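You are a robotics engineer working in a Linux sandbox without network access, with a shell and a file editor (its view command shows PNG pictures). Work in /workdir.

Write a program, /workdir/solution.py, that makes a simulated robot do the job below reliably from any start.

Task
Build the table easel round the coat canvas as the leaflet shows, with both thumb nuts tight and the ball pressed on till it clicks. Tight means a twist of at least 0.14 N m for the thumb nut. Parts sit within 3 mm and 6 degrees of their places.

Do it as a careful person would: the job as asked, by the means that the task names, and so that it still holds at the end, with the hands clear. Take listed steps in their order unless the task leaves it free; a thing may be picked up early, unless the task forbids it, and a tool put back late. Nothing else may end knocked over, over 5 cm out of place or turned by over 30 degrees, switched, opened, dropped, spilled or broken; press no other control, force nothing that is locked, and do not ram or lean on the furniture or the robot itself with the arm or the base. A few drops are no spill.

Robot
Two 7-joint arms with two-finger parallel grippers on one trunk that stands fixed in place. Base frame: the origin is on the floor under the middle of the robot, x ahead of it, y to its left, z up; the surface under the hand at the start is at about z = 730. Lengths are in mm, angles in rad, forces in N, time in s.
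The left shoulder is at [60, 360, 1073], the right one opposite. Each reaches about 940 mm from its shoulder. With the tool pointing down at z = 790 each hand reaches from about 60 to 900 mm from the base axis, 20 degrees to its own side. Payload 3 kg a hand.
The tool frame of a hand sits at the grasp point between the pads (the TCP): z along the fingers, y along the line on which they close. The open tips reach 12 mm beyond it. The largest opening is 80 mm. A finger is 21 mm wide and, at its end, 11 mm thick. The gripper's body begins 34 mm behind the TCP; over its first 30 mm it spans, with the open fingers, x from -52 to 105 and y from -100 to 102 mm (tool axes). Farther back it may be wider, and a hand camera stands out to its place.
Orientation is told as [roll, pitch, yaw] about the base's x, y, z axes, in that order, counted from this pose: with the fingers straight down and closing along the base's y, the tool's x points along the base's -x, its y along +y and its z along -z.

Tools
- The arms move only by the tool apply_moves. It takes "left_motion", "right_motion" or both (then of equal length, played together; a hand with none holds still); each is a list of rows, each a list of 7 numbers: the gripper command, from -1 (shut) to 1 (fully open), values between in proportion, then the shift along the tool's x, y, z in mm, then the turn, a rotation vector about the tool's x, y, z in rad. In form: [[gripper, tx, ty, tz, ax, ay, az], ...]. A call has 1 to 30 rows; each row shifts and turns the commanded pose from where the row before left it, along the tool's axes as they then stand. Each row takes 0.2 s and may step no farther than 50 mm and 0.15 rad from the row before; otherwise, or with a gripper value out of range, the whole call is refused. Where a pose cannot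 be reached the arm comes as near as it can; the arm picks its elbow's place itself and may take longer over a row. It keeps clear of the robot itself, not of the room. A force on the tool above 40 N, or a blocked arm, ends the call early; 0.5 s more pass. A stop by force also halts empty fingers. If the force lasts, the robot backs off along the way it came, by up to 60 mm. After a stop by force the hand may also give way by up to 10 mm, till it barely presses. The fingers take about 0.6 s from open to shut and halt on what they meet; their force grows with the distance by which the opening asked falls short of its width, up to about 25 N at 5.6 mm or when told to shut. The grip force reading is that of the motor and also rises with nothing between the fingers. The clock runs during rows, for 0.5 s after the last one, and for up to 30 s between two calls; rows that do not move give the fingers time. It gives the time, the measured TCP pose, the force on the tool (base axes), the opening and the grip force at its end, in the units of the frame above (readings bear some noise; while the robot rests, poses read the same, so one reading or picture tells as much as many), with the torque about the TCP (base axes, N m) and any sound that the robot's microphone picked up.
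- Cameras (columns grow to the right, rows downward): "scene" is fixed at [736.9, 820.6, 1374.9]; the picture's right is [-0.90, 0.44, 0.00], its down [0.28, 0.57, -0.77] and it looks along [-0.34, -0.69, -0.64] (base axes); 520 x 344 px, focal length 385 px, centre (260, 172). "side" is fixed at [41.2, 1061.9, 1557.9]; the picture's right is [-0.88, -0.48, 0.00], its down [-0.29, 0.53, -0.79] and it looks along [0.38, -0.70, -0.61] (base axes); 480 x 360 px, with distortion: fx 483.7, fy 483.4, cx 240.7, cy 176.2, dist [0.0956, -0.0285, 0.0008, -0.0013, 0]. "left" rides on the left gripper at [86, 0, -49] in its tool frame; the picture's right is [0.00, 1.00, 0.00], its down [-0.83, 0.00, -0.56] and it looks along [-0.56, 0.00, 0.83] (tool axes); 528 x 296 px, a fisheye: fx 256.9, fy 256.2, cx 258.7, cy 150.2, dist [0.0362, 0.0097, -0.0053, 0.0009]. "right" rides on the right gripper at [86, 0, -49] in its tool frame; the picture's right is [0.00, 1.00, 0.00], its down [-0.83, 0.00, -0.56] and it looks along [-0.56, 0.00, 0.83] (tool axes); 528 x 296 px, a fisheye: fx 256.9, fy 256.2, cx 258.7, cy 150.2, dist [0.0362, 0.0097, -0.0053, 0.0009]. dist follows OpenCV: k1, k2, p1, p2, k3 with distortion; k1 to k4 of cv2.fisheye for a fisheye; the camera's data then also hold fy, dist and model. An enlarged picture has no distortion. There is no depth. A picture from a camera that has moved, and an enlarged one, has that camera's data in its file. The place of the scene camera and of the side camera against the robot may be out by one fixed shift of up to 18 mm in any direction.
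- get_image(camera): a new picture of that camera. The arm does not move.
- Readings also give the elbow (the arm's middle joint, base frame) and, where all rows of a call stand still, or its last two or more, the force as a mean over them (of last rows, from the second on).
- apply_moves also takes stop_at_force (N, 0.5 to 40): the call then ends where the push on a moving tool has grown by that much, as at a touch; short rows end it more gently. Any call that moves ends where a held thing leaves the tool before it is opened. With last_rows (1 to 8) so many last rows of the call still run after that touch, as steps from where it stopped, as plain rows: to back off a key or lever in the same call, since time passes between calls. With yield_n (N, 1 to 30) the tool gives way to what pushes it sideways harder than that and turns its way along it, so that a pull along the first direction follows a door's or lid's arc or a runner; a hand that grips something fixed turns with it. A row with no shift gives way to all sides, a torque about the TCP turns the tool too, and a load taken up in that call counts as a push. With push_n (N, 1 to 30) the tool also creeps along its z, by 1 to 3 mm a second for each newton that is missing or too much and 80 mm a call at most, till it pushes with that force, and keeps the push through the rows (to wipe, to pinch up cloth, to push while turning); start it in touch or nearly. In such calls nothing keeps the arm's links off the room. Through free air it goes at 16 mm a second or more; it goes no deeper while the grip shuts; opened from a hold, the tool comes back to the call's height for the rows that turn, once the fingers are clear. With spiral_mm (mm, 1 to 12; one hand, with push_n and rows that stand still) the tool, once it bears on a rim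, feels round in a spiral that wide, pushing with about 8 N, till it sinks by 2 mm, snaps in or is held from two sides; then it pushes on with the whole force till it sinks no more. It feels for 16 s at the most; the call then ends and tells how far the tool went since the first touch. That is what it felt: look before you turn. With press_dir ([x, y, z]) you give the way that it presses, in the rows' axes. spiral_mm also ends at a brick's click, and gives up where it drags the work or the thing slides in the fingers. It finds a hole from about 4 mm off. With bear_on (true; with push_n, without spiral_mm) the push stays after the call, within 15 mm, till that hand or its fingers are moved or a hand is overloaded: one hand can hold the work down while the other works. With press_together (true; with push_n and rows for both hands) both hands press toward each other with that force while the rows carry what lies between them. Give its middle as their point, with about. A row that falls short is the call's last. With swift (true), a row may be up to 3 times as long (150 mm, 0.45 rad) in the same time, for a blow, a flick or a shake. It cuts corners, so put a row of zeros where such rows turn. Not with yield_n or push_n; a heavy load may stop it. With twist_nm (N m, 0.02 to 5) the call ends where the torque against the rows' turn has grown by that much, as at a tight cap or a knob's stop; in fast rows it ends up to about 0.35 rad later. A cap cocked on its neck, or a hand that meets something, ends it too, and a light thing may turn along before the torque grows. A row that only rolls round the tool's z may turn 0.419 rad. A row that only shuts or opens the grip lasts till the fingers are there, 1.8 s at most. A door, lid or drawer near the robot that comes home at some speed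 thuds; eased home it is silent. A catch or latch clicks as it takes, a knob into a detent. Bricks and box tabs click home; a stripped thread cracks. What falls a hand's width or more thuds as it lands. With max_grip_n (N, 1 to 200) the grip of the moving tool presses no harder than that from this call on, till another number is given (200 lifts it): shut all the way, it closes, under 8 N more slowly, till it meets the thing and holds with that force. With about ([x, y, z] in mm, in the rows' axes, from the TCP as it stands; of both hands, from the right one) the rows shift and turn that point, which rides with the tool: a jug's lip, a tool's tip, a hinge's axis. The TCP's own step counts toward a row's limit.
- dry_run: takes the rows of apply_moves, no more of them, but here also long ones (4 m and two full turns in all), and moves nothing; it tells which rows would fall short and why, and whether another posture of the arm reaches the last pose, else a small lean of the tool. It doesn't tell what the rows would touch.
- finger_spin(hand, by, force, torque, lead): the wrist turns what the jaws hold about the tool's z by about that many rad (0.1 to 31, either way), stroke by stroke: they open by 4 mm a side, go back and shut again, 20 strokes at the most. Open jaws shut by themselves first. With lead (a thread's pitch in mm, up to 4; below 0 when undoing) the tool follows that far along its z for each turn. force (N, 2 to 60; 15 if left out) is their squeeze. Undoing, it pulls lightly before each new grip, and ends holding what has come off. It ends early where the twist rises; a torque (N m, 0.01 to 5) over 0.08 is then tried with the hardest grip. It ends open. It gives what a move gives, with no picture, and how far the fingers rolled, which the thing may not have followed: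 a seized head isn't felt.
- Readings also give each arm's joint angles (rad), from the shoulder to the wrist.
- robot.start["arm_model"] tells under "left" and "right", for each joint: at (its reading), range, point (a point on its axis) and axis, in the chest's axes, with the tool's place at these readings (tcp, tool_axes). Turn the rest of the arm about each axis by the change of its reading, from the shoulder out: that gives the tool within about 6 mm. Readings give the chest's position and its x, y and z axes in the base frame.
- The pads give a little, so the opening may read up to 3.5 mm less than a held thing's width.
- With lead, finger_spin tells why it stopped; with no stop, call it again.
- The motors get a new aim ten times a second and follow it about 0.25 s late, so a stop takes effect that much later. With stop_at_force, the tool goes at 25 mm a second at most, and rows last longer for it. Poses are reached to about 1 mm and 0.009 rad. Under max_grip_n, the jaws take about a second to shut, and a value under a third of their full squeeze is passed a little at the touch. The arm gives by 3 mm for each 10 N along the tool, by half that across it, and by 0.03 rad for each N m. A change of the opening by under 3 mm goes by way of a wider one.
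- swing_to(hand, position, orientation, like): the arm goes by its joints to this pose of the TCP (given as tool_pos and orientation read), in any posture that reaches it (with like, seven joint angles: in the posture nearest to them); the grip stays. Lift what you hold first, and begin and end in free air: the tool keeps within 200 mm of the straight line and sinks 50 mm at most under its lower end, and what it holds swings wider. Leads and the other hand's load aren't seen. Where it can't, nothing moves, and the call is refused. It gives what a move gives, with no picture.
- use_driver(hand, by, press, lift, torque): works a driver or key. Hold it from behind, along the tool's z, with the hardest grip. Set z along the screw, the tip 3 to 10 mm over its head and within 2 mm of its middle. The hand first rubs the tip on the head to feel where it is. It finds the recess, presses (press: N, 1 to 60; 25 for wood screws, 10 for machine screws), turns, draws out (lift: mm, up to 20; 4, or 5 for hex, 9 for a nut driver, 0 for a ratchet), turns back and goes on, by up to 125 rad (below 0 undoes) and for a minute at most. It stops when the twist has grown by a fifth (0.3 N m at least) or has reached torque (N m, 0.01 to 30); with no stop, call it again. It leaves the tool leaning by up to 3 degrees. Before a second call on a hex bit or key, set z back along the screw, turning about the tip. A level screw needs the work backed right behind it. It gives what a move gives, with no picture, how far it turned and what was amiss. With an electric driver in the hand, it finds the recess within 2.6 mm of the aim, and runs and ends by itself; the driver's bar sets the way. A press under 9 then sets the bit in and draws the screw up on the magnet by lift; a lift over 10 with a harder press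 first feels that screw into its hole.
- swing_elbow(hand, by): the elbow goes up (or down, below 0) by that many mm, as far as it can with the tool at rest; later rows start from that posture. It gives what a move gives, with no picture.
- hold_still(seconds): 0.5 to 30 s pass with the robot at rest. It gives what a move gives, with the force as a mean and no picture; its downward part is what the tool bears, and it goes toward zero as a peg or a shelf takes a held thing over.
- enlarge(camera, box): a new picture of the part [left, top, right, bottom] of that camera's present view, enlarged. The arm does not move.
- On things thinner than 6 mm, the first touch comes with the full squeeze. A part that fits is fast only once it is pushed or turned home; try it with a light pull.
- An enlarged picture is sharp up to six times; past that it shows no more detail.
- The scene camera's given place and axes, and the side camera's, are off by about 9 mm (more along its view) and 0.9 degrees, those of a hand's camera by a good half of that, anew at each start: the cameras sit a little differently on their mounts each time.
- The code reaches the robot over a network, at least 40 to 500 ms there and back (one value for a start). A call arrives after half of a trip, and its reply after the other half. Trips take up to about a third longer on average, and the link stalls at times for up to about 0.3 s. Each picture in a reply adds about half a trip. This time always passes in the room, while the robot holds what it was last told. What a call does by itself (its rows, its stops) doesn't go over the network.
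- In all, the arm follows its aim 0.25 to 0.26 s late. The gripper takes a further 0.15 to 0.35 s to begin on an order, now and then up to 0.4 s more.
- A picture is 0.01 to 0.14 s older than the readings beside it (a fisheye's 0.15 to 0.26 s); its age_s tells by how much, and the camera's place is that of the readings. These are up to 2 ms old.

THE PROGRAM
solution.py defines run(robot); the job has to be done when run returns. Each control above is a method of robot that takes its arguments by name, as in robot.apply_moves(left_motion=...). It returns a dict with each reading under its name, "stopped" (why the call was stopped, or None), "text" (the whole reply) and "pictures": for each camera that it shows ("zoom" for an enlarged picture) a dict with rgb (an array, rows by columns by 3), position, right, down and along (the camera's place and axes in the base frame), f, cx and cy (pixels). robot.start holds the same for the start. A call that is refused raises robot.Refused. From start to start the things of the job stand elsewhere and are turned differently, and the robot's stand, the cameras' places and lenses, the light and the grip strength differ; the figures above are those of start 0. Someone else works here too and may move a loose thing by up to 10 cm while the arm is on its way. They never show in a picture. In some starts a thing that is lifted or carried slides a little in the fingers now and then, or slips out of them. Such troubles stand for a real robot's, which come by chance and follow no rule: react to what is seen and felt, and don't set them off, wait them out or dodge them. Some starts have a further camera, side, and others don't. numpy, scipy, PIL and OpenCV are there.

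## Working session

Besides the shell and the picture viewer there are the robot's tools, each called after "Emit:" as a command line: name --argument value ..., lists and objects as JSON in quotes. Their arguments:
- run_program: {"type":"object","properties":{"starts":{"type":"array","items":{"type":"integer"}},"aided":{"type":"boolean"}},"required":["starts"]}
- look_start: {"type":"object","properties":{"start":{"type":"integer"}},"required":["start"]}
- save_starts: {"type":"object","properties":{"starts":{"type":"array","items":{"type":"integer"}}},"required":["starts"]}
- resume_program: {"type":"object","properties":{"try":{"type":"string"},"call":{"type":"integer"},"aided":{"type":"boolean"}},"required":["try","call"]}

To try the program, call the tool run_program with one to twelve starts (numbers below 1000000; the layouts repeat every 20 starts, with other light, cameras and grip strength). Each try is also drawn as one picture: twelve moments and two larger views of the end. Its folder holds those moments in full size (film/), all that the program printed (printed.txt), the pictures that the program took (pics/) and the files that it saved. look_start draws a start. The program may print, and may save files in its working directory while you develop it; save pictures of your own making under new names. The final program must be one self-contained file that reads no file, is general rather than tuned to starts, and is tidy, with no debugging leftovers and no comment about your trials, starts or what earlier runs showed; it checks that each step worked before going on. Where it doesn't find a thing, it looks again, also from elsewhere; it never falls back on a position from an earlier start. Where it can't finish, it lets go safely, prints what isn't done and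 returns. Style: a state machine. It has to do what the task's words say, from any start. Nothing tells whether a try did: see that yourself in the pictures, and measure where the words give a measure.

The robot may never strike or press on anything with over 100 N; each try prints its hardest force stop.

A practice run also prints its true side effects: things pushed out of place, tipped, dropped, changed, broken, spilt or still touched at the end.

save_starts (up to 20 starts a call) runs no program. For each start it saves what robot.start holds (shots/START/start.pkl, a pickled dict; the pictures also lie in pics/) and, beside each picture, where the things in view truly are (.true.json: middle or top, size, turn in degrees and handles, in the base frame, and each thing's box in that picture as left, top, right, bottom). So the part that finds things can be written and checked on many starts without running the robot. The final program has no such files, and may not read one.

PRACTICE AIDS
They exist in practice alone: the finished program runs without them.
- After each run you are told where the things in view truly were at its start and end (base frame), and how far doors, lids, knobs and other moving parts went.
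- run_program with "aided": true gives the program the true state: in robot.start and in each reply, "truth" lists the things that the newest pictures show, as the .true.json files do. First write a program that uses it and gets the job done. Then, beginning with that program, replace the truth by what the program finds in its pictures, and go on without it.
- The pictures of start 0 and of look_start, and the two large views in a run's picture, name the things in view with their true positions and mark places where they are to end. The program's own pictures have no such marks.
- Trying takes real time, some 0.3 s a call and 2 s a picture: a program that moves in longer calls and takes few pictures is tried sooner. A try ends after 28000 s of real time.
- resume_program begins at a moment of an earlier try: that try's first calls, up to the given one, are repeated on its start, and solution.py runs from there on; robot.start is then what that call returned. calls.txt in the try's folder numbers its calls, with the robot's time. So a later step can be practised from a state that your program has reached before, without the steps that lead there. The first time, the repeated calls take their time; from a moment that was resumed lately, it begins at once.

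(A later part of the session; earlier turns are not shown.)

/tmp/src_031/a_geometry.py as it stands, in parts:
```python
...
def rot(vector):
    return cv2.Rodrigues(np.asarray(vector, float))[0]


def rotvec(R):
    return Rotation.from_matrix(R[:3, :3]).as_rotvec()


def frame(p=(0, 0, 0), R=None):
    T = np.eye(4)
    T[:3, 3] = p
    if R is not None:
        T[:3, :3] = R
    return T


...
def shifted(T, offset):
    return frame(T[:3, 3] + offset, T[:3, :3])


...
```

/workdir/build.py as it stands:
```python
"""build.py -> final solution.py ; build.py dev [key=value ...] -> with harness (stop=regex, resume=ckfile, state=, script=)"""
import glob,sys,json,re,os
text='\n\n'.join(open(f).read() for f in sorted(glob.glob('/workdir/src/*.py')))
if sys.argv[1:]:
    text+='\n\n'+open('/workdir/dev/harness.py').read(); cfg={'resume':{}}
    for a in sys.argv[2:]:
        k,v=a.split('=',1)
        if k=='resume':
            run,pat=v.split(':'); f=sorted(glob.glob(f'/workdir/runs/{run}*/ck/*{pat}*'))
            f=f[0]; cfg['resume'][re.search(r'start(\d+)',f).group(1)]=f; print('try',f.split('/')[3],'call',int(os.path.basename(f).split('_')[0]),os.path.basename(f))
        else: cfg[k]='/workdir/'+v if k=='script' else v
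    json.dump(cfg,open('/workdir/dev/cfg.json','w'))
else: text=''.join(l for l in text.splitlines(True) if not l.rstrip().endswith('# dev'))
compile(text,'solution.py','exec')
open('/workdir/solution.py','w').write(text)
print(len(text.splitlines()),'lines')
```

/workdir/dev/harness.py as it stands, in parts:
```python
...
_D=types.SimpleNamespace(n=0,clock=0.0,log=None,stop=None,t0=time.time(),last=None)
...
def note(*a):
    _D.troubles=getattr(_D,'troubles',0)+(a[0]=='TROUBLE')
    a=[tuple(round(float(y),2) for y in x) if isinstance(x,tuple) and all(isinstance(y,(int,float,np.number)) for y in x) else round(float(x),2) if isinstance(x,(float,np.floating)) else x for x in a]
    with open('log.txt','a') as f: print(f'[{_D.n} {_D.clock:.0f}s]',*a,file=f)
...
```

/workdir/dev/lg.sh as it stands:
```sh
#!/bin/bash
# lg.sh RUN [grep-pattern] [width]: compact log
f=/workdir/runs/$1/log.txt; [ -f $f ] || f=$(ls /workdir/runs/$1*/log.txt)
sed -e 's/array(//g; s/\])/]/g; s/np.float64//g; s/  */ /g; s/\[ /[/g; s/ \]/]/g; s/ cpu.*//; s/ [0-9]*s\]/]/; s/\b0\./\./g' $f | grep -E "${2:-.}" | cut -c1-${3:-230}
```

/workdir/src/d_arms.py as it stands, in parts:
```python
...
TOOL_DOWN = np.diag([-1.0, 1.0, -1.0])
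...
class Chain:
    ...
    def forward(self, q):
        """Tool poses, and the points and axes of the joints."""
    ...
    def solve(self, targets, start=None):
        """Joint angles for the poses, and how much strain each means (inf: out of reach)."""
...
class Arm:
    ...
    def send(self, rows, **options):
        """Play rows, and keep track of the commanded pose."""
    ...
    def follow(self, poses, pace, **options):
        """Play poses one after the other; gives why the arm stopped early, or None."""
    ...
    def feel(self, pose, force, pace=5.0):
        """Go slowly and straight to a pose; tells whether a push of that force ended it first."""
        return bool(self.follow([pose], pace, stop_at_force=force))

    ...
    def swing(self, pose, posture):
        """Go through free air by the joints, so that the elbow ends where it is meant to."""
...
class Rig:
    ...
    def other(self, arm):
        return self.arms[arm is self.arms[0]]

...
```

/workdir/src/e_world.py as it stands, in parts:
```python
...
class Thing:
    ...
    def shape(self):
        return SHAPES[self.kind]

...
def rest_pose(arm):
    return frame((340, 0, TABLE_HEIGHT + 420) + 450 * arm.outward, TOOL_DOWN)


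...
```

```bash
cd /workdir; dev/lg.sh 032_start21 '.' 200 | awk '/^\[565\] == ledge RECOVER/{f=1} f' | grep -v 'easel \[' | head -70; cat src/b_parts.py | sed -n 1,151p; ls runs/032_start21/snap | tr '\n' ' '
```

```text
[565] == ledge RECOVER
[566] == ledge CARRY
[566] route direct 2.6 z [-.08 .84 -.53] x [-.1 -.54 -.84] 61 0
[566] == ledge ALIGN
[577] in hand [-.2 .15 -.07 .02 -.03 -.14] .85
[578] box [-.04 -.52 -. . . -.08] .89 1185
[578] joint [-.05 -.08 .01 .04 -.04 .03] supports [[-.16, .18, -.16, .09, .33, .03], [.12, .13, -.07, -.64, -.8 , -.76]]
[578] == ledge INSERT
[581] caught 96.05 1 [.79 -.72 .] aside [. . .] F [.06 -.51 1.02]
[583] fed 92.47 2 [.38 -.19 .] aside [-.66 .61 .] F [-1.05 .02 -1.15]
[585] fed 93.63 1 [-.85 .53 .] aside [. . .] F [.41 .1 -.75]
[586] fed 53.45 1 [1.33 .16 .] aside [. . .] F [.02 .2 -.1]
[586] heard []
[586] == ledge CONFIRM
[589] in hand [-.18 .25 -.18 -.15 .03 -.17] .85
[590] box [-.09 -.15 .06 -. -. .02] .87 1046
[590] joint [.3 -.07 -.16 .11 .01 .05] supports [[.16, -.01, -.08, .01, .91, .4], [-.04, .09, -.12, -.38, -.46, -.68]]
[590] confirm [.64 .34 53.49 .19 -.66 .2]
[591] released [.3 -.4 .5] 60.6
[592] == ledge VERIFY
[596] box [-.28 .08 .04 . . -.07] .81 1033
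[596] locate [-.1 -.28 -3.06 -2.09 3.43 -.55] .72 822
[596] == ledge NEXT_STEP
[596] == head_rail FIND
[603] lay flat rail .18 -.29 (.97, .97)
[603] part [765.18 252.8 737.64 .01 .03 170.81] plan direct left 1.28 1.37 grip [. -35. 17.14 -110.4 -110.4 -29.58] z [.08 .49 -.87] 42
[603] == head_rail PICK
[609] last look [.09 .04 -.13 .03 . -.] .97 146
[612] closed 25.6 26 [.81 .58 .33 -.17 .02 .09] [-.8 -.5 -.6]
[613] == head_rail CARRY
[613] route direct .07 z [-.1 -.52 -.85] x [.07 -.85 .52] 36 0
[617] == head_rail ALIGN
[631] in hand [1.49 -.09 .95 .15 -3.3 .15] .85
[632] box [.29 .37 -.02 . . -.11] .86 1116
[632] joint [-. .07 -.01 .05 -.04 .01] supports [[-.41, .05, -.02, -1.59, -1.12, -.34], [.05, .22, -.33, -1.15, -1.42, -.16]]
[632] == head_rail INSERT
[634] fed 25.68 1 [-.49 -.71 .] aside [. . .] F [.89 -.39 -.71]
[636] fed 22.66 1 [-.29 .55 .] aside [. . .] F [.56 .61 -.42]
[637] fed 3.13 1 [-.94 .63 .] aside [. . .] F [.81 -.73 .78]
[638] fed -4.56 1 [-.43 .11 .] aside [. . .] F [-.62 1.16 1.97]
[638] heard []
[638] == head_rail CONFIRM
[641] in hand [-.54 -.28 -.17 -.03 2.18 .05] .82
[642] box [.13 -.26 -.01 . . -.11] .83 1012
[642] joint [.25 -.03 -.11 .06 -.03 -.09] supports [[-.15, .13, .04, -1.45, -1.52, -.7], [.39, .23, -.23, -.84, -1.66, -.32]]
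[642] confirm [-.19 .38 -3.52 -2.91 .1 .53]
[643] released [-.5 -.6 .6] 36.3
[644] == head_rail VERIFY
[648] box [.27 -.12 -.03 . . .] .85 1029
[648] locate [-.66 .38 -.13 -.17 -.32 .54] .26 537
[658] box [. . .05 -. . -.04] .8 752
[658] locate [-.28 -.41 4.12 .72 .77 -.44] .43 680
[658] == head_rail VERIFY
[661] box [-.4 .36 -.01 . -. .08] .87 794
[661] locate [-.77 .2 4.82 .42 -.18 .91] .43 442
[674] box [-.26 -.51 .02 . . -.21] .84 915
[674] locate [-1.02 -.16 3.22 1.47 1.07 -.6] .44 815
[687] == head_rail FIND
[697] lay flat rail .94 -.47 (.62, .64)
[697] part [710.69 115.62 750.5 -82.64 -59.48 -82.73] plan direct left 2.37 3.47 grip [-9. 25. 9. 69.28 69.28 69.28] z [. . -1.] 34
[697] == head_rail PICK
[703] last look [-.5 .16 .09 .02 .28 -.05] .32 122
[703] TROUBLE the rail is no longer where it was
[703] == head_rail RECOVER
[728] == head_rail FIND
[737] lay flat rail 6.31 -2.27 (.53, .6)
[737] part [709.32 115.55 749.59 -59.23 82.31 53.07] plan direct left 3.05 4.14 grip [-9. 25. 9. 69.28 69.28 69.28] z [-.04 -.1 -.99] 34
[737] == head_rail PICK
[743] last look [.03 .14 -.03 . -.05 -.04] .41 121
[743] TROUBLE the rail is no longer where it was
# ---------------------------------------------------------------------------
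# The kit. Each part's axes are those of the built easel: x to its back, z up.
# ---------------------------------------------------------------------------

DECK = 36.0                                            # top of the box over the mat
SOCKETS = frame((29.3, 0, 60.3), rot(8 * DEG * Y))     # between the two mouths; the easel leans back
POST_Y = 50.0
RING = (-49.8, -62.0)
CLIP_X, CLIP_Y = -56.5, (-6.0, 40.0)
SLOT_Z = (8.0, 31.0)
MAT_HALF, MAT_THICKNESS = np.array([170.0, 350.0]), 8.0
TABLE = np.array([(-210.0, -915.0), (490.0, 435.0)])   # its corners, from the middle of the mat
PAGE = turn(30 * DEG * Y)                              # how the leaflet leans
PEG_HOLE, SHOULDER, STUD_TOP = 35.7, 138.0, 166.0      # over an upright's foot
PEG_PIN = 17.5


def make_box():
    s = Shape(4.0).block((-77.5, 77.5), (-90, 90), (0, DECK), base=False)
    s.add(Shape(3.0).block((-16, 16), (-75, 75), (-25, 0), base=False), SOCKETS)
    s.step = 2.5
    s.rectangle(-77.5, (-29, 29), SLOT_Z)
    s.lathe([(21.2, DECK), (21.2, DECK + 6.5)], (*RING, 0))
    s.circle((*RING, DECK + 6.5), 17.3).circle((*RING, DECK + 6.5), 21.2)
    for y, side in itertools.product(CLIP_Y, (-1, 1)):
        across, (middle, inner, lip, outer) = (y - 4, y + 4), CLIP_X + side * np.array([0, 6, 8.5, 11.8])
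        s.block((middle, outer), across, (DECK, DECK + 7), edges='')
        s.block((inner, outer), across, (DECK, DECK + 13), edges='')
        s.block((lip, outer), across, (DECK, DECK + 16), edges='').rectangle((lip, outer), across, DECK + 16)
        for edge in across:
            s.line((outer, edge, DECK), (outer, edge, DECK + 16))
    return s.done()


def make_upright():
    s = Shape().block((-7, 7), (-7, 7), (1.5, SHOULDER), base=False)
    s.block((-5.5, 5.5), (-5.5, 5.5), (0, 1.5), edges='').rectangle((-5.5, 5.5), (-5.5, 5.5), 0)
    s.step = 1.5
    s.lathe([(2.55, SHOULDER), (2.55, STUD_TOP - 1), (1.6, STUD_TOP)])
    return s.circle((-7, 0, PEG_HOLE), 2.8, X).circle((7, 0, PEG_HOLE), 2.8, X).done()


def make_ledge():
    s = Shape().block((-38, 13), (-72, 72), (0, 12)).block((-38, -32.3), (-72, 72), (12, 16.7), base=False)
    s.block((-12.8, -8.5), (-38, 38), (12, 16.7), base=False)
    for y in (-POST_Y, POST_Y):
        s.rectangle((-7.5, 7.5), (y - 7.5, y + 7.5), 12)
    return s.done()


def make_rail():
    s = Shape().block((-13, 13), (-65, 65), (0, 18)).rectangle((-5.5, 5.5), (-9.5, 9.5), 18)
    return s.circle((0, -POST_Y, 18), 3.5).circle((0, POST_Y, 18), 3.5).done()


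def make_mast():
    s = Shape().block((-5, 5), (-9, 9), (0, 88), edges='z').lathe([(3.5, 88), (3.5, 96.5), (2.2, 98)])
    return s.rectangle((-3.5, 3.5), (-7.5, 7.5), 0).rectangle((-4, 4), (-8, 8), 88).done()


def make_clamp():
    s = Shape(2.0).block((-37, 11), (-22, 22), (0, 16)).block((-37, -33), (-22, 22), (-6, 0))
    return s.rectangle((-5.5, 5.5), (-9.5, 9.5), 16).done()


def make_drawer():
    s = Shape().block((0, 118.5), (-28, 28), (0, 3), edges='')
    for x, y in (((0, 6), (-28, 28)), ((113, 118.5), (-28, 28)), ((0, 118.5), (-28, -24)), ((0, 118.5), (24, 28))):
        s.block(x, y, (0, 22), edges='')
    s.rectangle((0, 118.5), (-28, 28), 0).rectangle((0, 118.5), (-28, 28), 22).rectangle((6, 113), (-24, 24), 22)
    for x, y in itertools.product((0, 118.5), (-28, 28)):
        s.line((x, y, 0), (x, y, 22))
    s.step = 1.5
    s.lathe([(3.3, 0), (3.3, 7)], (0, 0, 11), -X)
    return s.lathe([(5, 6.5), (6.1, 7.6), (6.1, 12.8), (4.8, 14)], (0, 0, 11), -X).done()


def make_peg():
    s = Shape(1.5).lathe([(1.5, 0), (2.6, 1.9), (2.6, PEG_PIN)])
    return s.lathe([(6, PEG_PIN), (6.35, PEG_PIN + 0.4), (6.35, 37.2), (4.8, 39)]).done()


def make_nut():
    s = Shape(1.5).lathe([(6.4, 0), (7, 0.6), (7, 3.8)]).lathe([(10.6, 3.8), (11.7, 4.9), (11.7, 12.9), (10.6, 14)])
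    return s.circle((0, 0, 14), 3.3).circle((0, 0, 0), 3.3).done()


def make_ball():
    a = np.radians(np.arange(-56, 89, 16))
    s = Shape(1.5).lathe(np.column_stack([11.9 * np.cos(a), 11.8 + 11.9 * np.sin(a)]))
    return s.lathe([(7.5, 0), (7.5, 3)]).circle((0, 0, 0), 3.7).done()


def make_pot():
    s = Shape(2.0).lathe([(16.5, 0), (17.05, 27.8)]).lathe([(17.4, 27.8), (17.4, 30)])
    return s.circle((0, 0, 30), 15.7).circle((0, 0, 30), 17.4).done()


def make_brush():
    s = Shape(2.0).lathe([(2.8, -60), (4.5, -42), (5, -25), (5, 20), (3.8, 40)], axis=Y)
    return s.lathe([(3.8, 40), (3.6, 48), (0.6, 60)], axis=Y).done()


def make_canvas():
    return Shape(5.0).block((-8, 8), (-50, 50), (0, 150)).done()


def make_mat():
    """The work mat with its grey rests; the origin is the middle of its top."""
    (x, y), s = MAT_HALF, Shape(8.0)
    s.rectangle((-x, x), (-y, y), 0)
    for side in (-1, 1):
        s.block((-x, x), (side * y - side, side * y), (-MAT_THICKNESS, 0), edges='')
        s.block((side * x - side, side * x), (-y, y), (-MAT_THICKNESS, 0), edges='')
    s.step = 4.0
    s.block((-16, 6), (-313, -229), (0, 20), base=False)
    for y in (-140, -170):
        s.block((101, 137), (y - 4, y + 4), (0, 7), base=False)
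    for x in (117.5, 142.5):
        s.block((x - 4, x + 4), (-310, -240), (0, 16), base=False)
    for x, y in (*itertools.product((-125, -73), (202, 290)), (135, 210), (135, 270), (53, -205), (53, -251)):
        s.block((x - 12, x + 12), (y - 4, y + 4), (0, 8), edges='')
    for x, y in itertools.product((43.5, 62.5), (-205, -251)):
        s.block((x - 2.5, x + 2.5), (y - 4, y + 4), (8, 15), edges='')
    return s.lathe([(3, 0), (3, 8)], (-74, -299, 0)).done()


def make_leaflet():
    """The leaflet on its stand; the origin is on the table, under the middle of its lower edge."""
    page = Shape(10.0).block((0, 4), (-210, 210), (6, 306), edges='').rectangle(0, (-210, 210), (6, 306))
    for z in (14.5, 102, 189, 276.5):
        page.line((0, -201, z), (0, 201, z))
    for y, z in ((-201.5, 14.5), (-121, 102), (-40.3, 14.5), (40.3, 102), (121, 14.5), (201.5, 14.5)):
        page.line((0, y, z), (0, y, 276.5))
    page.step = 3.0
    page.rectangle(0, (-158, -83), (23, 85))
    return Shape().add(page, PAGE).block((0, 190), (-210, 210), (0, 4), edges='').done(9.0)


def make_room():
    """The walls and the shelf round the table, in the mat's axes."""
    s = Shape().block((TABLE[1][0], TABLE[1][0] + 1), (TABLE[0][1], TABLE[1][1]), (0, 700), edges='')
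    s.block((-400, TABLE[1][0]), (TABLE[0][1] - 1, TABLE[0][1]), (0, 700), edges='')
    return s.block((80, TABLE[1][0]), (TABLE[1][1] + 10, TABLE[1][1] + 200), (0, 700), edges='').done(30.0)


SHAPES = {'mat': make_mat(), 'leaflet': make_leaflet(), 'room': make_room(),
          'box': make_box(), 'upright': make_upright(), 'ledge': make_ledge(), 'rail': make_rail(),
          'mast': make_mast(), 'clamp': make_clamp(), 'drawer': make_drawer(), 'peg': make_peg(),
          'nut': make_nut(), 'ball': make_ball(), 'pot': make_pot(), 'brush': make_brush(),
          'canvas': make_canvas()}
0100_pick.jpg 0100_pick.pkl 0121_ALIGN.jpg 0121_ALIGN.pkl 0129_CONFIRM.jpg 0129_CONFIRM.pkl 0135_VERIFY.jpg 0135_VERIFY.pkl 0147_pick.jpg 0147_pick.pkl 0168_ALIGN.jpg 0168_ALIGN.pkl 0176_CONFIRM.jpg 0176_CONFIRM.pkl 0182_VERIFY.jpg 0182_VERIFY.pkl 0196_pick.jpg 0196_pick.pkl 0239_ALIGN.jpg 0239_ALIGN.pkl 0247_CONFIRM.jpg 0247_CONFIRM.pkl 0253_VERIFY.jpg 0253_VERIFY.pkl 0269_pick.jpg 0269_pick.pkl 0289_ALIGN.jpg 0289_ALIGN.pkl 0297_CONFIRM.jpg 0297_CONFIRM.pkl 0303_VERIFY.jpg 0303_VERIFY.pkl 0318_pick.jpg 0318_pick.pkl 0340_ALIGN.jpg 0340_ALIGN.pkl 0400_ALIGN.jpg 0400_ALIGN.pkl 0415_ALIGN.jpg 0415_ALIGN.pkl 0432_ALIGN.jpg 0432_ALIGN.pkl 0479_ALIGN.jpg 0479_ALIGN.pkl 0492_ALIGN.jpg 0492_ALIGN.pkl 0535_ALIGN.jpg 0535_ALIGN.pkl 0578_ALIGN.jpg 0578_ALIGN.pkl 0590_CONFIRM.jpg 0590_CONFIRM.pkl 0596_VERIFY.jpg 0596_VERIFY.pkl 0609_pick.jpg 0609_pick.pkl 0632_ALIGN.jpg 0632_ALIGN.pkl 0642_CONFIRM.jpg 0642_CONFIRM.pkl 0648_VERIFY.jpg 0648_VERIFY.pkl 0658_VERIFY.jpg 0658_VERIFY.pkl 0661_VERIFY.jpg 0661_VERIFY.pkl 0674_VERIFY.jpg 0674_VERIFY.pkl 0703_pick.jpg 0703_pick.pkl 0743_pick.jpg 0743_pick.pkl 0760_pick.jpg 0760_pick.pkl 0781_pick.jpg 0781_pick.pkl 0833_pick.jpg 0833_pick.pkl 
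```

```bash
cd /workdir; python3 - <<'EOF'
import cv2,numpy as np
fs=['0340_ALIGN','0492_ALIGN','0596_VERIFY','0632_ALIGN']
ims=[cv2.imread(f'runs/032_start21/snap/{f}.jpg') for f in fs]
W=max(i.shape[1] for i in ims); ims=[np.pad(i,((0,0),(0,W-i.shape[1]),(0,0))) for i in ims]
im=np.vstack(ims); cv2.imwrite('view/a.jpg',cv2.resize(im,None,fx=0.72,fy=0.72,interpolation=cv2.INTER_AREA),[1,90]); print(im.shape)
EOF
dev/lg.sh 032_start21 '.' 200 | awk '/== right_peg FIND/{f=1} /== ledge FIND/{f=0} f' | grep -v 'easel \[' | head -70
```

```text
(2112, 2112, 3)
[182] == right_peg FIND
[192] lay flat peg .62 .01 (.94, .94)
[192] part [566.95 -61.4 744.1 98.98 -51.18 105.33] plan hand_over right 1.4 2.12 grip [7.3 . 5. -. -90. -.] z [-. . -1.] 21.2
[192] == right_peg PICK
[196] last look [-.03 -.1 -.03 .1 -.06 .] .94 74
[199] closed 4.8 5.2 [.79 -.13 .08 -. .05 .11] [.2 1. .6]
[200] == right_peg CARRY
[200] route hand_over .76 z [-.64 -. -.77] x [.77 -. -.64] 24.7 0
[200] == right_peg HAND_OVER
[213] in hand [-1.32 .03 .01 -.1 .48 .04] .86
[219] closed 11.9 12.7 [.5 .26 -.41 .12 -.1 .01] [-.6 -.3 .2]
[220] released [-1.3 -.8 .3] 16.8
[223] == right_peg CARRY
[223] route direct .08 z [.52 -.01 -.85] x [-.85 .02 -.52] 22.7 0
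[227] == right_peg ALIGN
[238] in hand [-.81 -.05 .3 .64 .64 .54] .87
[239] box [-.15 .61 .15 . . -.03] .88 1567
[239] joint [.19 -.01 .06 -.24 .43 -.31] supports [[.18, .14, -. , .27, .51, .56]]
[239] == right_peg INSERT
[241] fed 14.14 1 [.04 .4 .] aside [. . .] F [.32 -.39 .56]
[242] fed 4.77 1 [.93 .2 .] aside [.02 .28 .] F [.65 -.3 -.3]
[243] caught -.95 1 [1.18 -.17 .] aside [.02 .28 .] F [-.05 -.79 1.01]
[243] heard []
[243] == right_peg CONFIRM
[246] in hand [-1.07 .09 .11 -.32 -.15 .01] .89
[247] box [.41 -.11 -.04 . . .22] .87 721
[247] joint [.2 .01 -.05 -.22 .26 -.2] supports [[-.11, -.08, .3 , -1.05, 1.66, .32]]
[247] confirm [.7 -.45 -.2 .52 -1.08 -1.55]
[248] released [.1 -.1 -1.3] 22.7
[249] == right_peg VERIFY
[253] box [.04 .05 .08 . . .] .87 862
[253] locate [.1 -.02 -.49 .48 -2.09 .66] .91 132
[253] == right_peg NEXT_STEP
[253] == left_peg FIND
[262] lay flat peg .3 -.11 (.96, .96)
[262] part [493.7 -176.38 729.79 -. -.01 -24.34] plan direct right .43 .6 grip [. . 43.94 -. -140. -.] z [-.61 -.2 -.77] 28.7
[262] == left_peg PICK
[269] last look [-.04 .04 -.1 -.03 -.08 .12] .89 28
[272] closed 11.3 12.7 [.44 .3 .02 -.06 -.14 .08] [.3 .1 .5]
[273] == left_peg CARRY
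[273] route direct .17 z [.66 -.17 -.73] x [-.75 -.2 -.63] 22.7 0
[276] == left_peg ALIGN
[288] in hand [1.38 -.17 -.2 .18 -.22 .16] .89
[289] box [-1.19 -.5 .28 -. . -.19] .85 1284
[289] joint [.41 -.02 .26 -.13 .1 -.11] supports [[-.13, .19, -.03, -.02, .99, -.04]]
[289] == left_peg INSERT
[291] fed 13.31 1 [.04 .46 .] aside [. . .] F [-.82 -.3 -1.24]
[292] fed 4.78 1 [-.7 . .] aside [.03 .32 .] F [.94 -.2 -.16]
[293] caught -1.03 1 [-.28 .73 .] aside [.03 .32 .] F [.53 -.2 .49]
[293] heard []
[293] == left_peg CONFIRM
[296] in hand [.54 .03 -1.49 .01 -.84 .05] .9
[297] box [.47 .15 .06 . . -.2] .84 414
[297] joint [-. .03 .1 -.2 -.02 -.16] supports [[-.74, .18, -. , -1.1 , 1.69, -.06]]
[297] confirm [.44 .38 -.25 .72 -1.23 -.82]
[298] released [. .7 .3] 22.4
[299] == left_peg VERIFY
[303] box [-.05 -. .15 . . .02] .83 708
[303] locate [.06 -.1 -.26 .27 -1.73 .01] .92 110
[303] == left_peg NEXT_STEP
```

View /workdir/view/a.jpg

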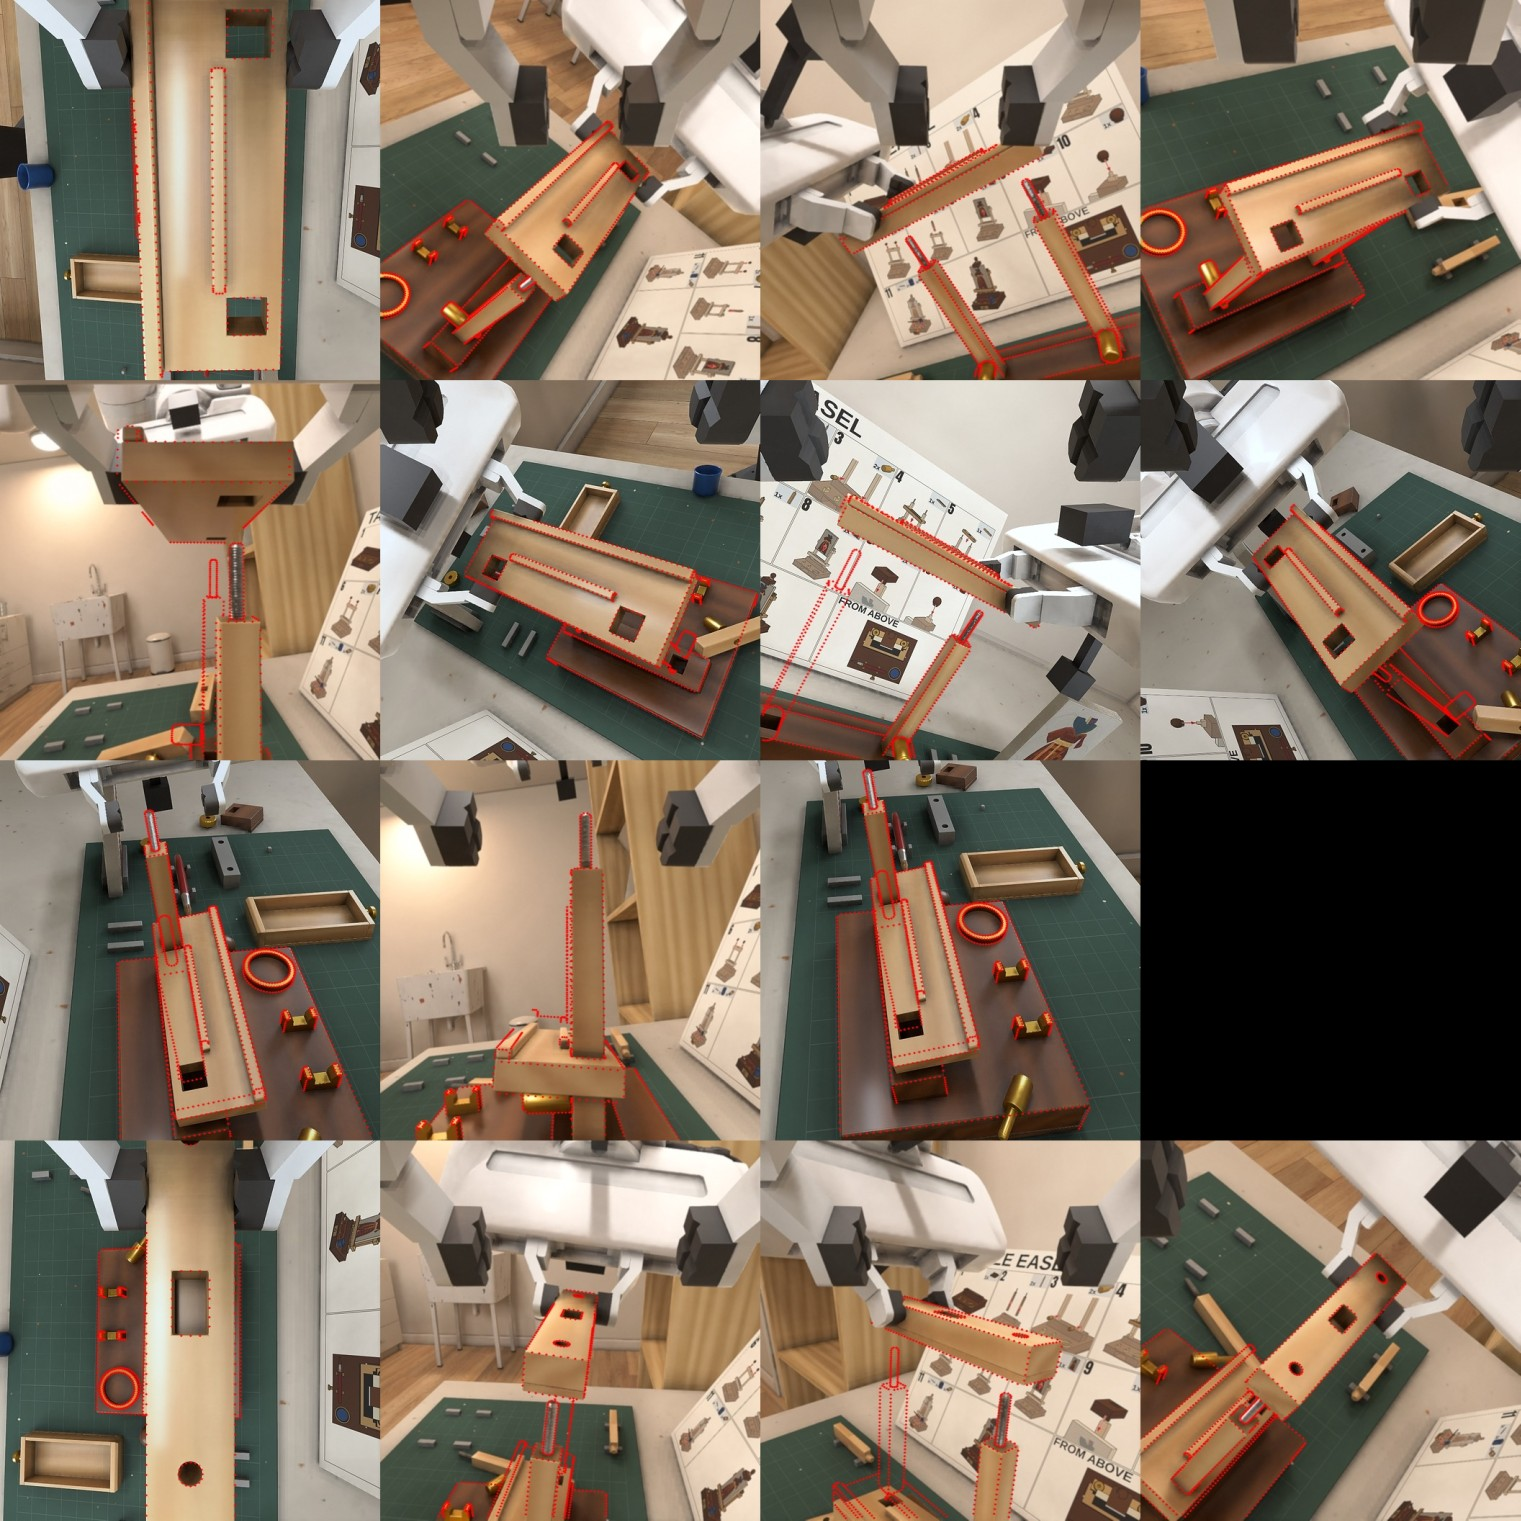

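```bash
cd /workdir; python3 - <<'EOF'
import cv2,numpy as np
fs=['0400_ALIGN','0415_ALIGN']
ims=[cv2.imread(f'runs/032_start21/snap/{f}.jpg') for f in fs]
W=max(i.shape[1] for i in ims); ims=[np.pad(i,((0,0),(0,W-i.shape[1]),(0,0))) for i in ims]
im=np.vstack(ims); cv2.imwrite('view/a.jpg',cv2.resize(im,None,fx=0.6,fy=0.6,interpolation=cv2.INTER_AREA),[1,90]); print(im.shape)
import re,glob,collections
tot=collections.defaultdict(list)
for f in sorted(glob.glob('runs/032_start*/log.txt')):
    step=None; c=collections.Counter()
    for l in open(f):
        m=re.search(r'== (\S+) ',l)
        if m: step=m.group(1); c[step]+=0
        m=re.search(r'caught (\S+)',l)
        if m and float(m.group(1))>1.8: c[step]+=1
    for k,v in c.items(): tot[k].append(v)
for k,v in tot.items(): print(k,v)
EOF
for n in 343 344 345 359 360 361 362 388; do grep "^$n " runs/032_start21/replies.txt | sed -e 's/right_[^|]*| //g; s/left_joint[^|]*| //' | cut -c1-420; done
```

```text
(1056, 2112, 3)
- [0, 0, 0, 0, 0, 0, 0, 0, 0, 0]
right_upright [0, 0, 0, 0, 0, 0, 0, 0, 0, 0]
left_upright [0, 0, 0, 0, 0, 0, 0, 0, 0, 0]
right_peg [0, 0, 0, 0, 2, 0, 0, 0, 0, 0]
left_peg [0, 1, 0, 0, 0, 0, 0, 0, 0]
ledge [50, 23, 2, 12, 0, 1, 1, 5, 2]
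head_rail [0, 0, 0, 0, 0, 0, 0, 0, 0]
mast [0, 0, 0, 0, 0, 0, 0]
canvas [0, 0, 0, 0, 0, 0, 0]
clamp [0, 34, 0, 0, 9, 3, 3]
ball [0, 0, 0, 0, 0, 0, 0]
drawer [2, 2, 1, 2, 0, 0]
pot [0, 0, 0, 0, 0, 0]
brush [0, 0, 0, 0, 0, 0]
right_thumb_nut [0, 0, 0, 0, 0]
left_thumb_nut [0, 0, 0, 0, 0]
343 apply_moves {'left_motion': '15 rows', 'stop_at_force': 2.5} clock: 634.8 | left_tool_pos: [775.5, 25.4, 937.4] | left_orientation: [0.19, 0.765, 1.691] | left_ft_force: [-0.1, 0.2, 0.9] | left_moment: [0.03, 0.01, -0.04] | left_opening: 50.2 | left_grip_force: 25.2 | left joints allow a turn about the tool's z of: [5.585, -0.524] | stopped in row 12 (left hand): the force on the tool changed by as much as was as
344 apply_moves {'left_motion': '3 rows'} clock: 636.0 | left_tool_pos: [775.0, 26.7, 940.0] | left_orientation: [0.19, 0.766, 1.691] | left_ft_force: [0.2, -0.3, -0.3] | left_moment: [0.03, 0.0, -0.02] | left_opening: 50.2 | left_grip_force: 24.7 | left joints allow a turn about the tool's z of: [5.585, -0.524]
345 apply_moves {'left_motion': '13 rows', 'stop_at_force': 2.5} clock: 638.4 | left_tool_pos: [775.6, 26.4, 937.5] | left_orientation: [0.19, 0.764, 1.691] | left_ft_force: [0.7, 0.0, 0.3] | left_moment: [0.05, -0.01, 0.01] | left_opening: 50.2 | left_grip_force: 24.9 | left joints allow a turn about the tool's z of: [5.585, -0.524] | stopped in row 9 (left hand): the force on the tool changed by as much as was aske
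359 apply_moves {'left_motion': '18 rows', 'stop_at_force': 2.5} clock: 666.3 | left_tool_pos: [775.8, 23.6, 933.0] | left_orientation: [0.188, 0.709, 1.681] | left_ft_force: [0.6, 0.8, 1.4] | left_moment: [-0.14, -0.01, 0.01] | left_opening: 50.2 | left_grip_force: 25.1 | left joints allow a turn about the tool's z of: [5.585, -0.524]
360 apply_moves {'left_motion': '8 rows', 'stop_at_force': 5} clock: 667.8 | left_tool_pos: [775.3, 23.4, 927.1] | left_orientation: [0.185, 0.703, 1.679] | left_ft_force: [-0.6, 0.5, 1.4] | left_moment: [-0.06, -0.06, 0.06] | left_opening: 50.7 | left_grip_force: 24.7 | left joints allow a turn about the tool's z of: [5.585, -0.524] | stopped in row 5 (left hand): the force on the tool changed by as much as was aske
361 apply_moves {'left_motion': '1 rows'} clock: 668.6 | left_tool_pos: [774.7, 23.7, 927.9] | left_orientation: [0.185, 0.7, 1.679] | left_ft_force: [0.3, -0.4, -2.5] | left_moment: [0.03, 0.01, 0.01] | left_opening: 50.7 | left_grip_force: 25.1 | left joints allow a turn about the tool's z of: [5.585, -0.524]
362 apply_moves {'left_motion': '6 rows', 'stop_at_force': 5} clock: 669.9 | left_tool_pos: [774.5, 23.9, 927.1] | left_orientation: [0.176, 0.705, 1.675] | left_ft_force: [-0.3, 0.4, -0.2] | left_moment: [0.01, 0.0, 0.01] | left_opening: 50.7 | left_grip_force: 24.2 | left joints allow a turn about the tool's z of: [5.585, -0.524] | stopped in row 3 (left hand): the force on the tool changed by as much as was asked;
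388 apply_moves {'left_motion': '19 rows'} clock: 700.0 | left_tool_pos: [782.1, 22.9, 979.5] | left_orientation: [0.18, 0.703, 1.67] | left_ft_force: [-0.3, -0.2, -0.2] | left_moment: [0.02, 0.04, 0.03] | left_opening: 50.7 | left_grip_force: 24.8 | left joints allow a turn about the tool's z of: [5.585, -0.349]
```

View /workdir/view/a.jpg

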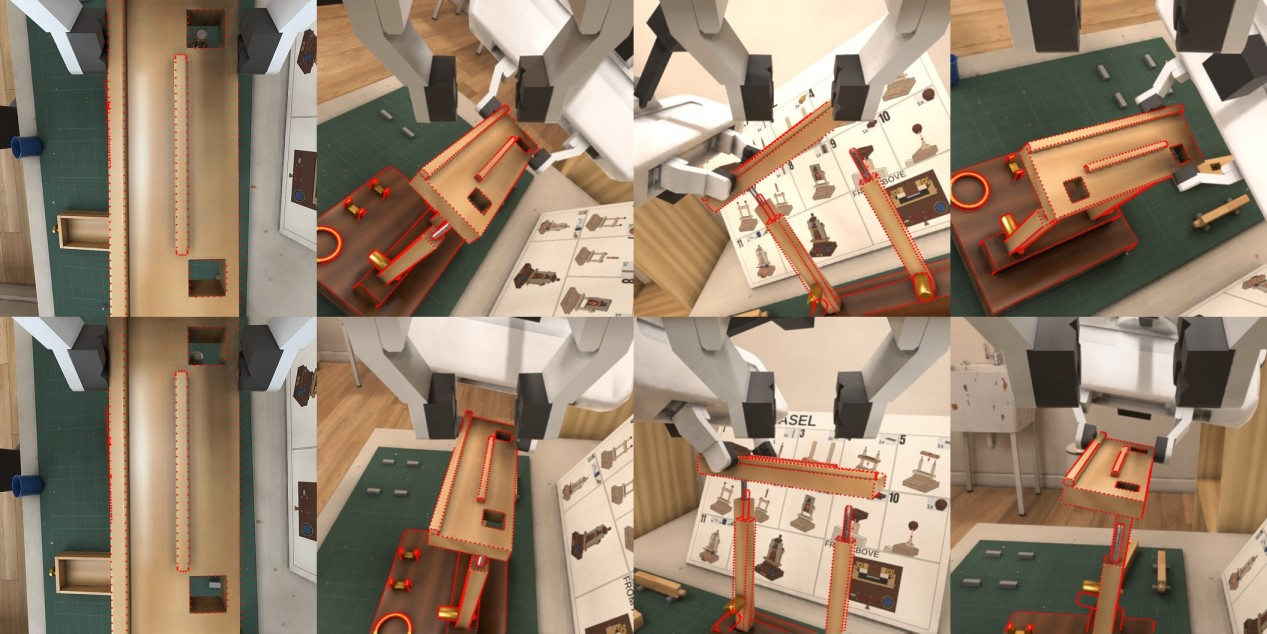

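```bash
cd /workdir; cat > dev/x_land.py <<'EOF'
rig=b.rig; rng=np.random.default_rng(0)
for arm,T in ((rig.arms[0],frame((680,90,1000),rot(-0.7*X)@rot(1.57*Z)@TOOL_DOWN)),(rig.arms[1],frame((600,-150,1000),rot(-0.3*Y)@TOOL_DOWN))):
    o=rig.other(arm); o.swing(rest_pose(o),o.chain.solve(rest_pose(o))[0][0])
    q=arm.chain.solve(T)[0][0]
    for pose,posture in [(arm.chain.forward(x)[0][0],x) for x in np.linspace(arm.q,q,4)[1:-1]]+[(T,q)]: arm.swing(pose,posture)
    def err(P): return np.r_[arm.pose[:3,3]-P[:3,3],np.degrees(rotvec(arm.pose[:3,:3]@P[:3,:3].T))]
    def series(tag,f,n=14):
        E=[];t=_D.clock
        for i in range(n):
            P=shifted(T,(0,0,-5*(i%2==0))); f(P); E.append(err(P))
        E=np.array(E); note(arm.side,tag,'mean',E.mean(0),'sd',E.std(0),'step sd',np.diff(E,axis=0).std(0),'s/move',(_D.clock-t)/n); note(E[:6].T)
    series('swing',lambda P:arm.swing(P,arm.q))
    series('feel',lambda P:arm.feel(P,2.5,0.5))
    series('twist',lambda P:arm.follow([P],0.5,twist_nm=0.1,stop_at_force=2.5),6)
    series('yield',lambda P:arm.follow([P],0.5,yield_n=30),8)
    series('swing',lambda P:arm.swing(P,arm.q),6)
    # still rows after a swing: do they redraw the error?
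    E=[]
    for i in range(5):
        arm.swing(T,arm.q) if i==0 else arm.send([[arm.grip,0,0,0,0,0,0]]*3); E.append(err(T))
    note('still rows',np.array(E))
    E=[]
    for i in range(4):
        arm.swing(T,arm.q); r=arm.send([[arm.grip,0,0,0,0,0,0]],push_n=1.5,press_dir=(T[:3,:3].T@-Z).tolist()); E.append(err(T))
    note('push_n',np.array(E),r['text'][-300:])
EOF
python3 build.py dev script=dev/x_land.py
```

```text
3078 lines
```

Emit:
run_program --starts '[41]'

```text
start 41: the program ran to its end; ended at 265 s after 130 calls; force stops 0; side effects: none; picture: runs/033_start41/film.png
truly, at the start (base frame, mm): easel upright middle [565.0, 217.0, 753.0], turned 109.0 degrees; brass peg middle [580.0, -75.0, 744.0], turned 44.0 degrees; easel upright middle [617.0, 217.0, 753.0], turned 109.0 degrees; brass peg middle [493.0, -176.0, 750.0], turned -5.0 degrees; easel ledge middle [687.0, 215.0, 746.0], turned -90.0 degrees; head rail middle [766.0, 253.0, 747.0], turned -99.0 degrees; easel mast middle [825.0, 216.0, 755.0], turned 159.0 degrees; coat canvas middle [820.0, -295.0, 813.0], turned -90.0 degrees; canvas clamp middle [635.0, -414.0, 738.0], turned -128.0 degrees; pencil drawer middle [613.0, -175.0, 749.0], turned -90.0 degrees; blue water pot middle [511.0, -38.0, 750.0], turned -121.0 degrees; short red brush middle [743.0, -245.0, 751.0], turned -180.0 degrees; thumb nut middle [775.0, -340.0, 745.0], turned -173.0 degrees; thumb nut middle [687.0, -410.0, 737.0], turned 179.0 degrees; ball finial middle [715.0, -141.0, 750.0], turned 2.0 degrees; easel work mat middle [690.0, -20.0, 744.0], turned -90.0 degrees
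truly, at the end (base frame, mm): easel upright middle [565.0, 217.0, 753.0], turned 109.0 degrees; brass peg middle [580.0, -75.0, 744.0], turned 44.0 degrees; easel upright middle [617.0, 217.0, 753.0], turned 109.0 degrees; brass peg middle [493.0, -176.0, 750.0], turned -5.0 degrees; easel ledge middle [687.0, 215.0, 746.0], turned -90.0 degrees; head rail middle [766.0, 253.0, 747.0], turned -99.0 degrees; easel mast middle [825.0, 216.0, 755.0], turned 159.0 degrees; coat canvas middle [820.0, -295.0, 813.0], turned -90.0 degrees; canvas clamp middle [635.0, -414.0, 738.0], turned -128.0 degrees; pencil drawer middle [613.0, -175.0, 749.0], turned -90.0 degrees; blue water pot middle [511.0, -38.0, 750.0], turned -121.0 degrees; short red brush middle [743.0, -245.0, 751.0], turned -180.0 degrees; thumb nut middle [775.0, -340.0, 745.0], turned -173.0 degrees; thumb nut middle [687.0, -410.0, 737.0], turned 179.0 degrees; ball finial middle [715.0, -141.0, 750.0], turned 2.0 degrees; easel work mat middle [690.0, -20.0, 744.0], turned -90.0 degrees
```

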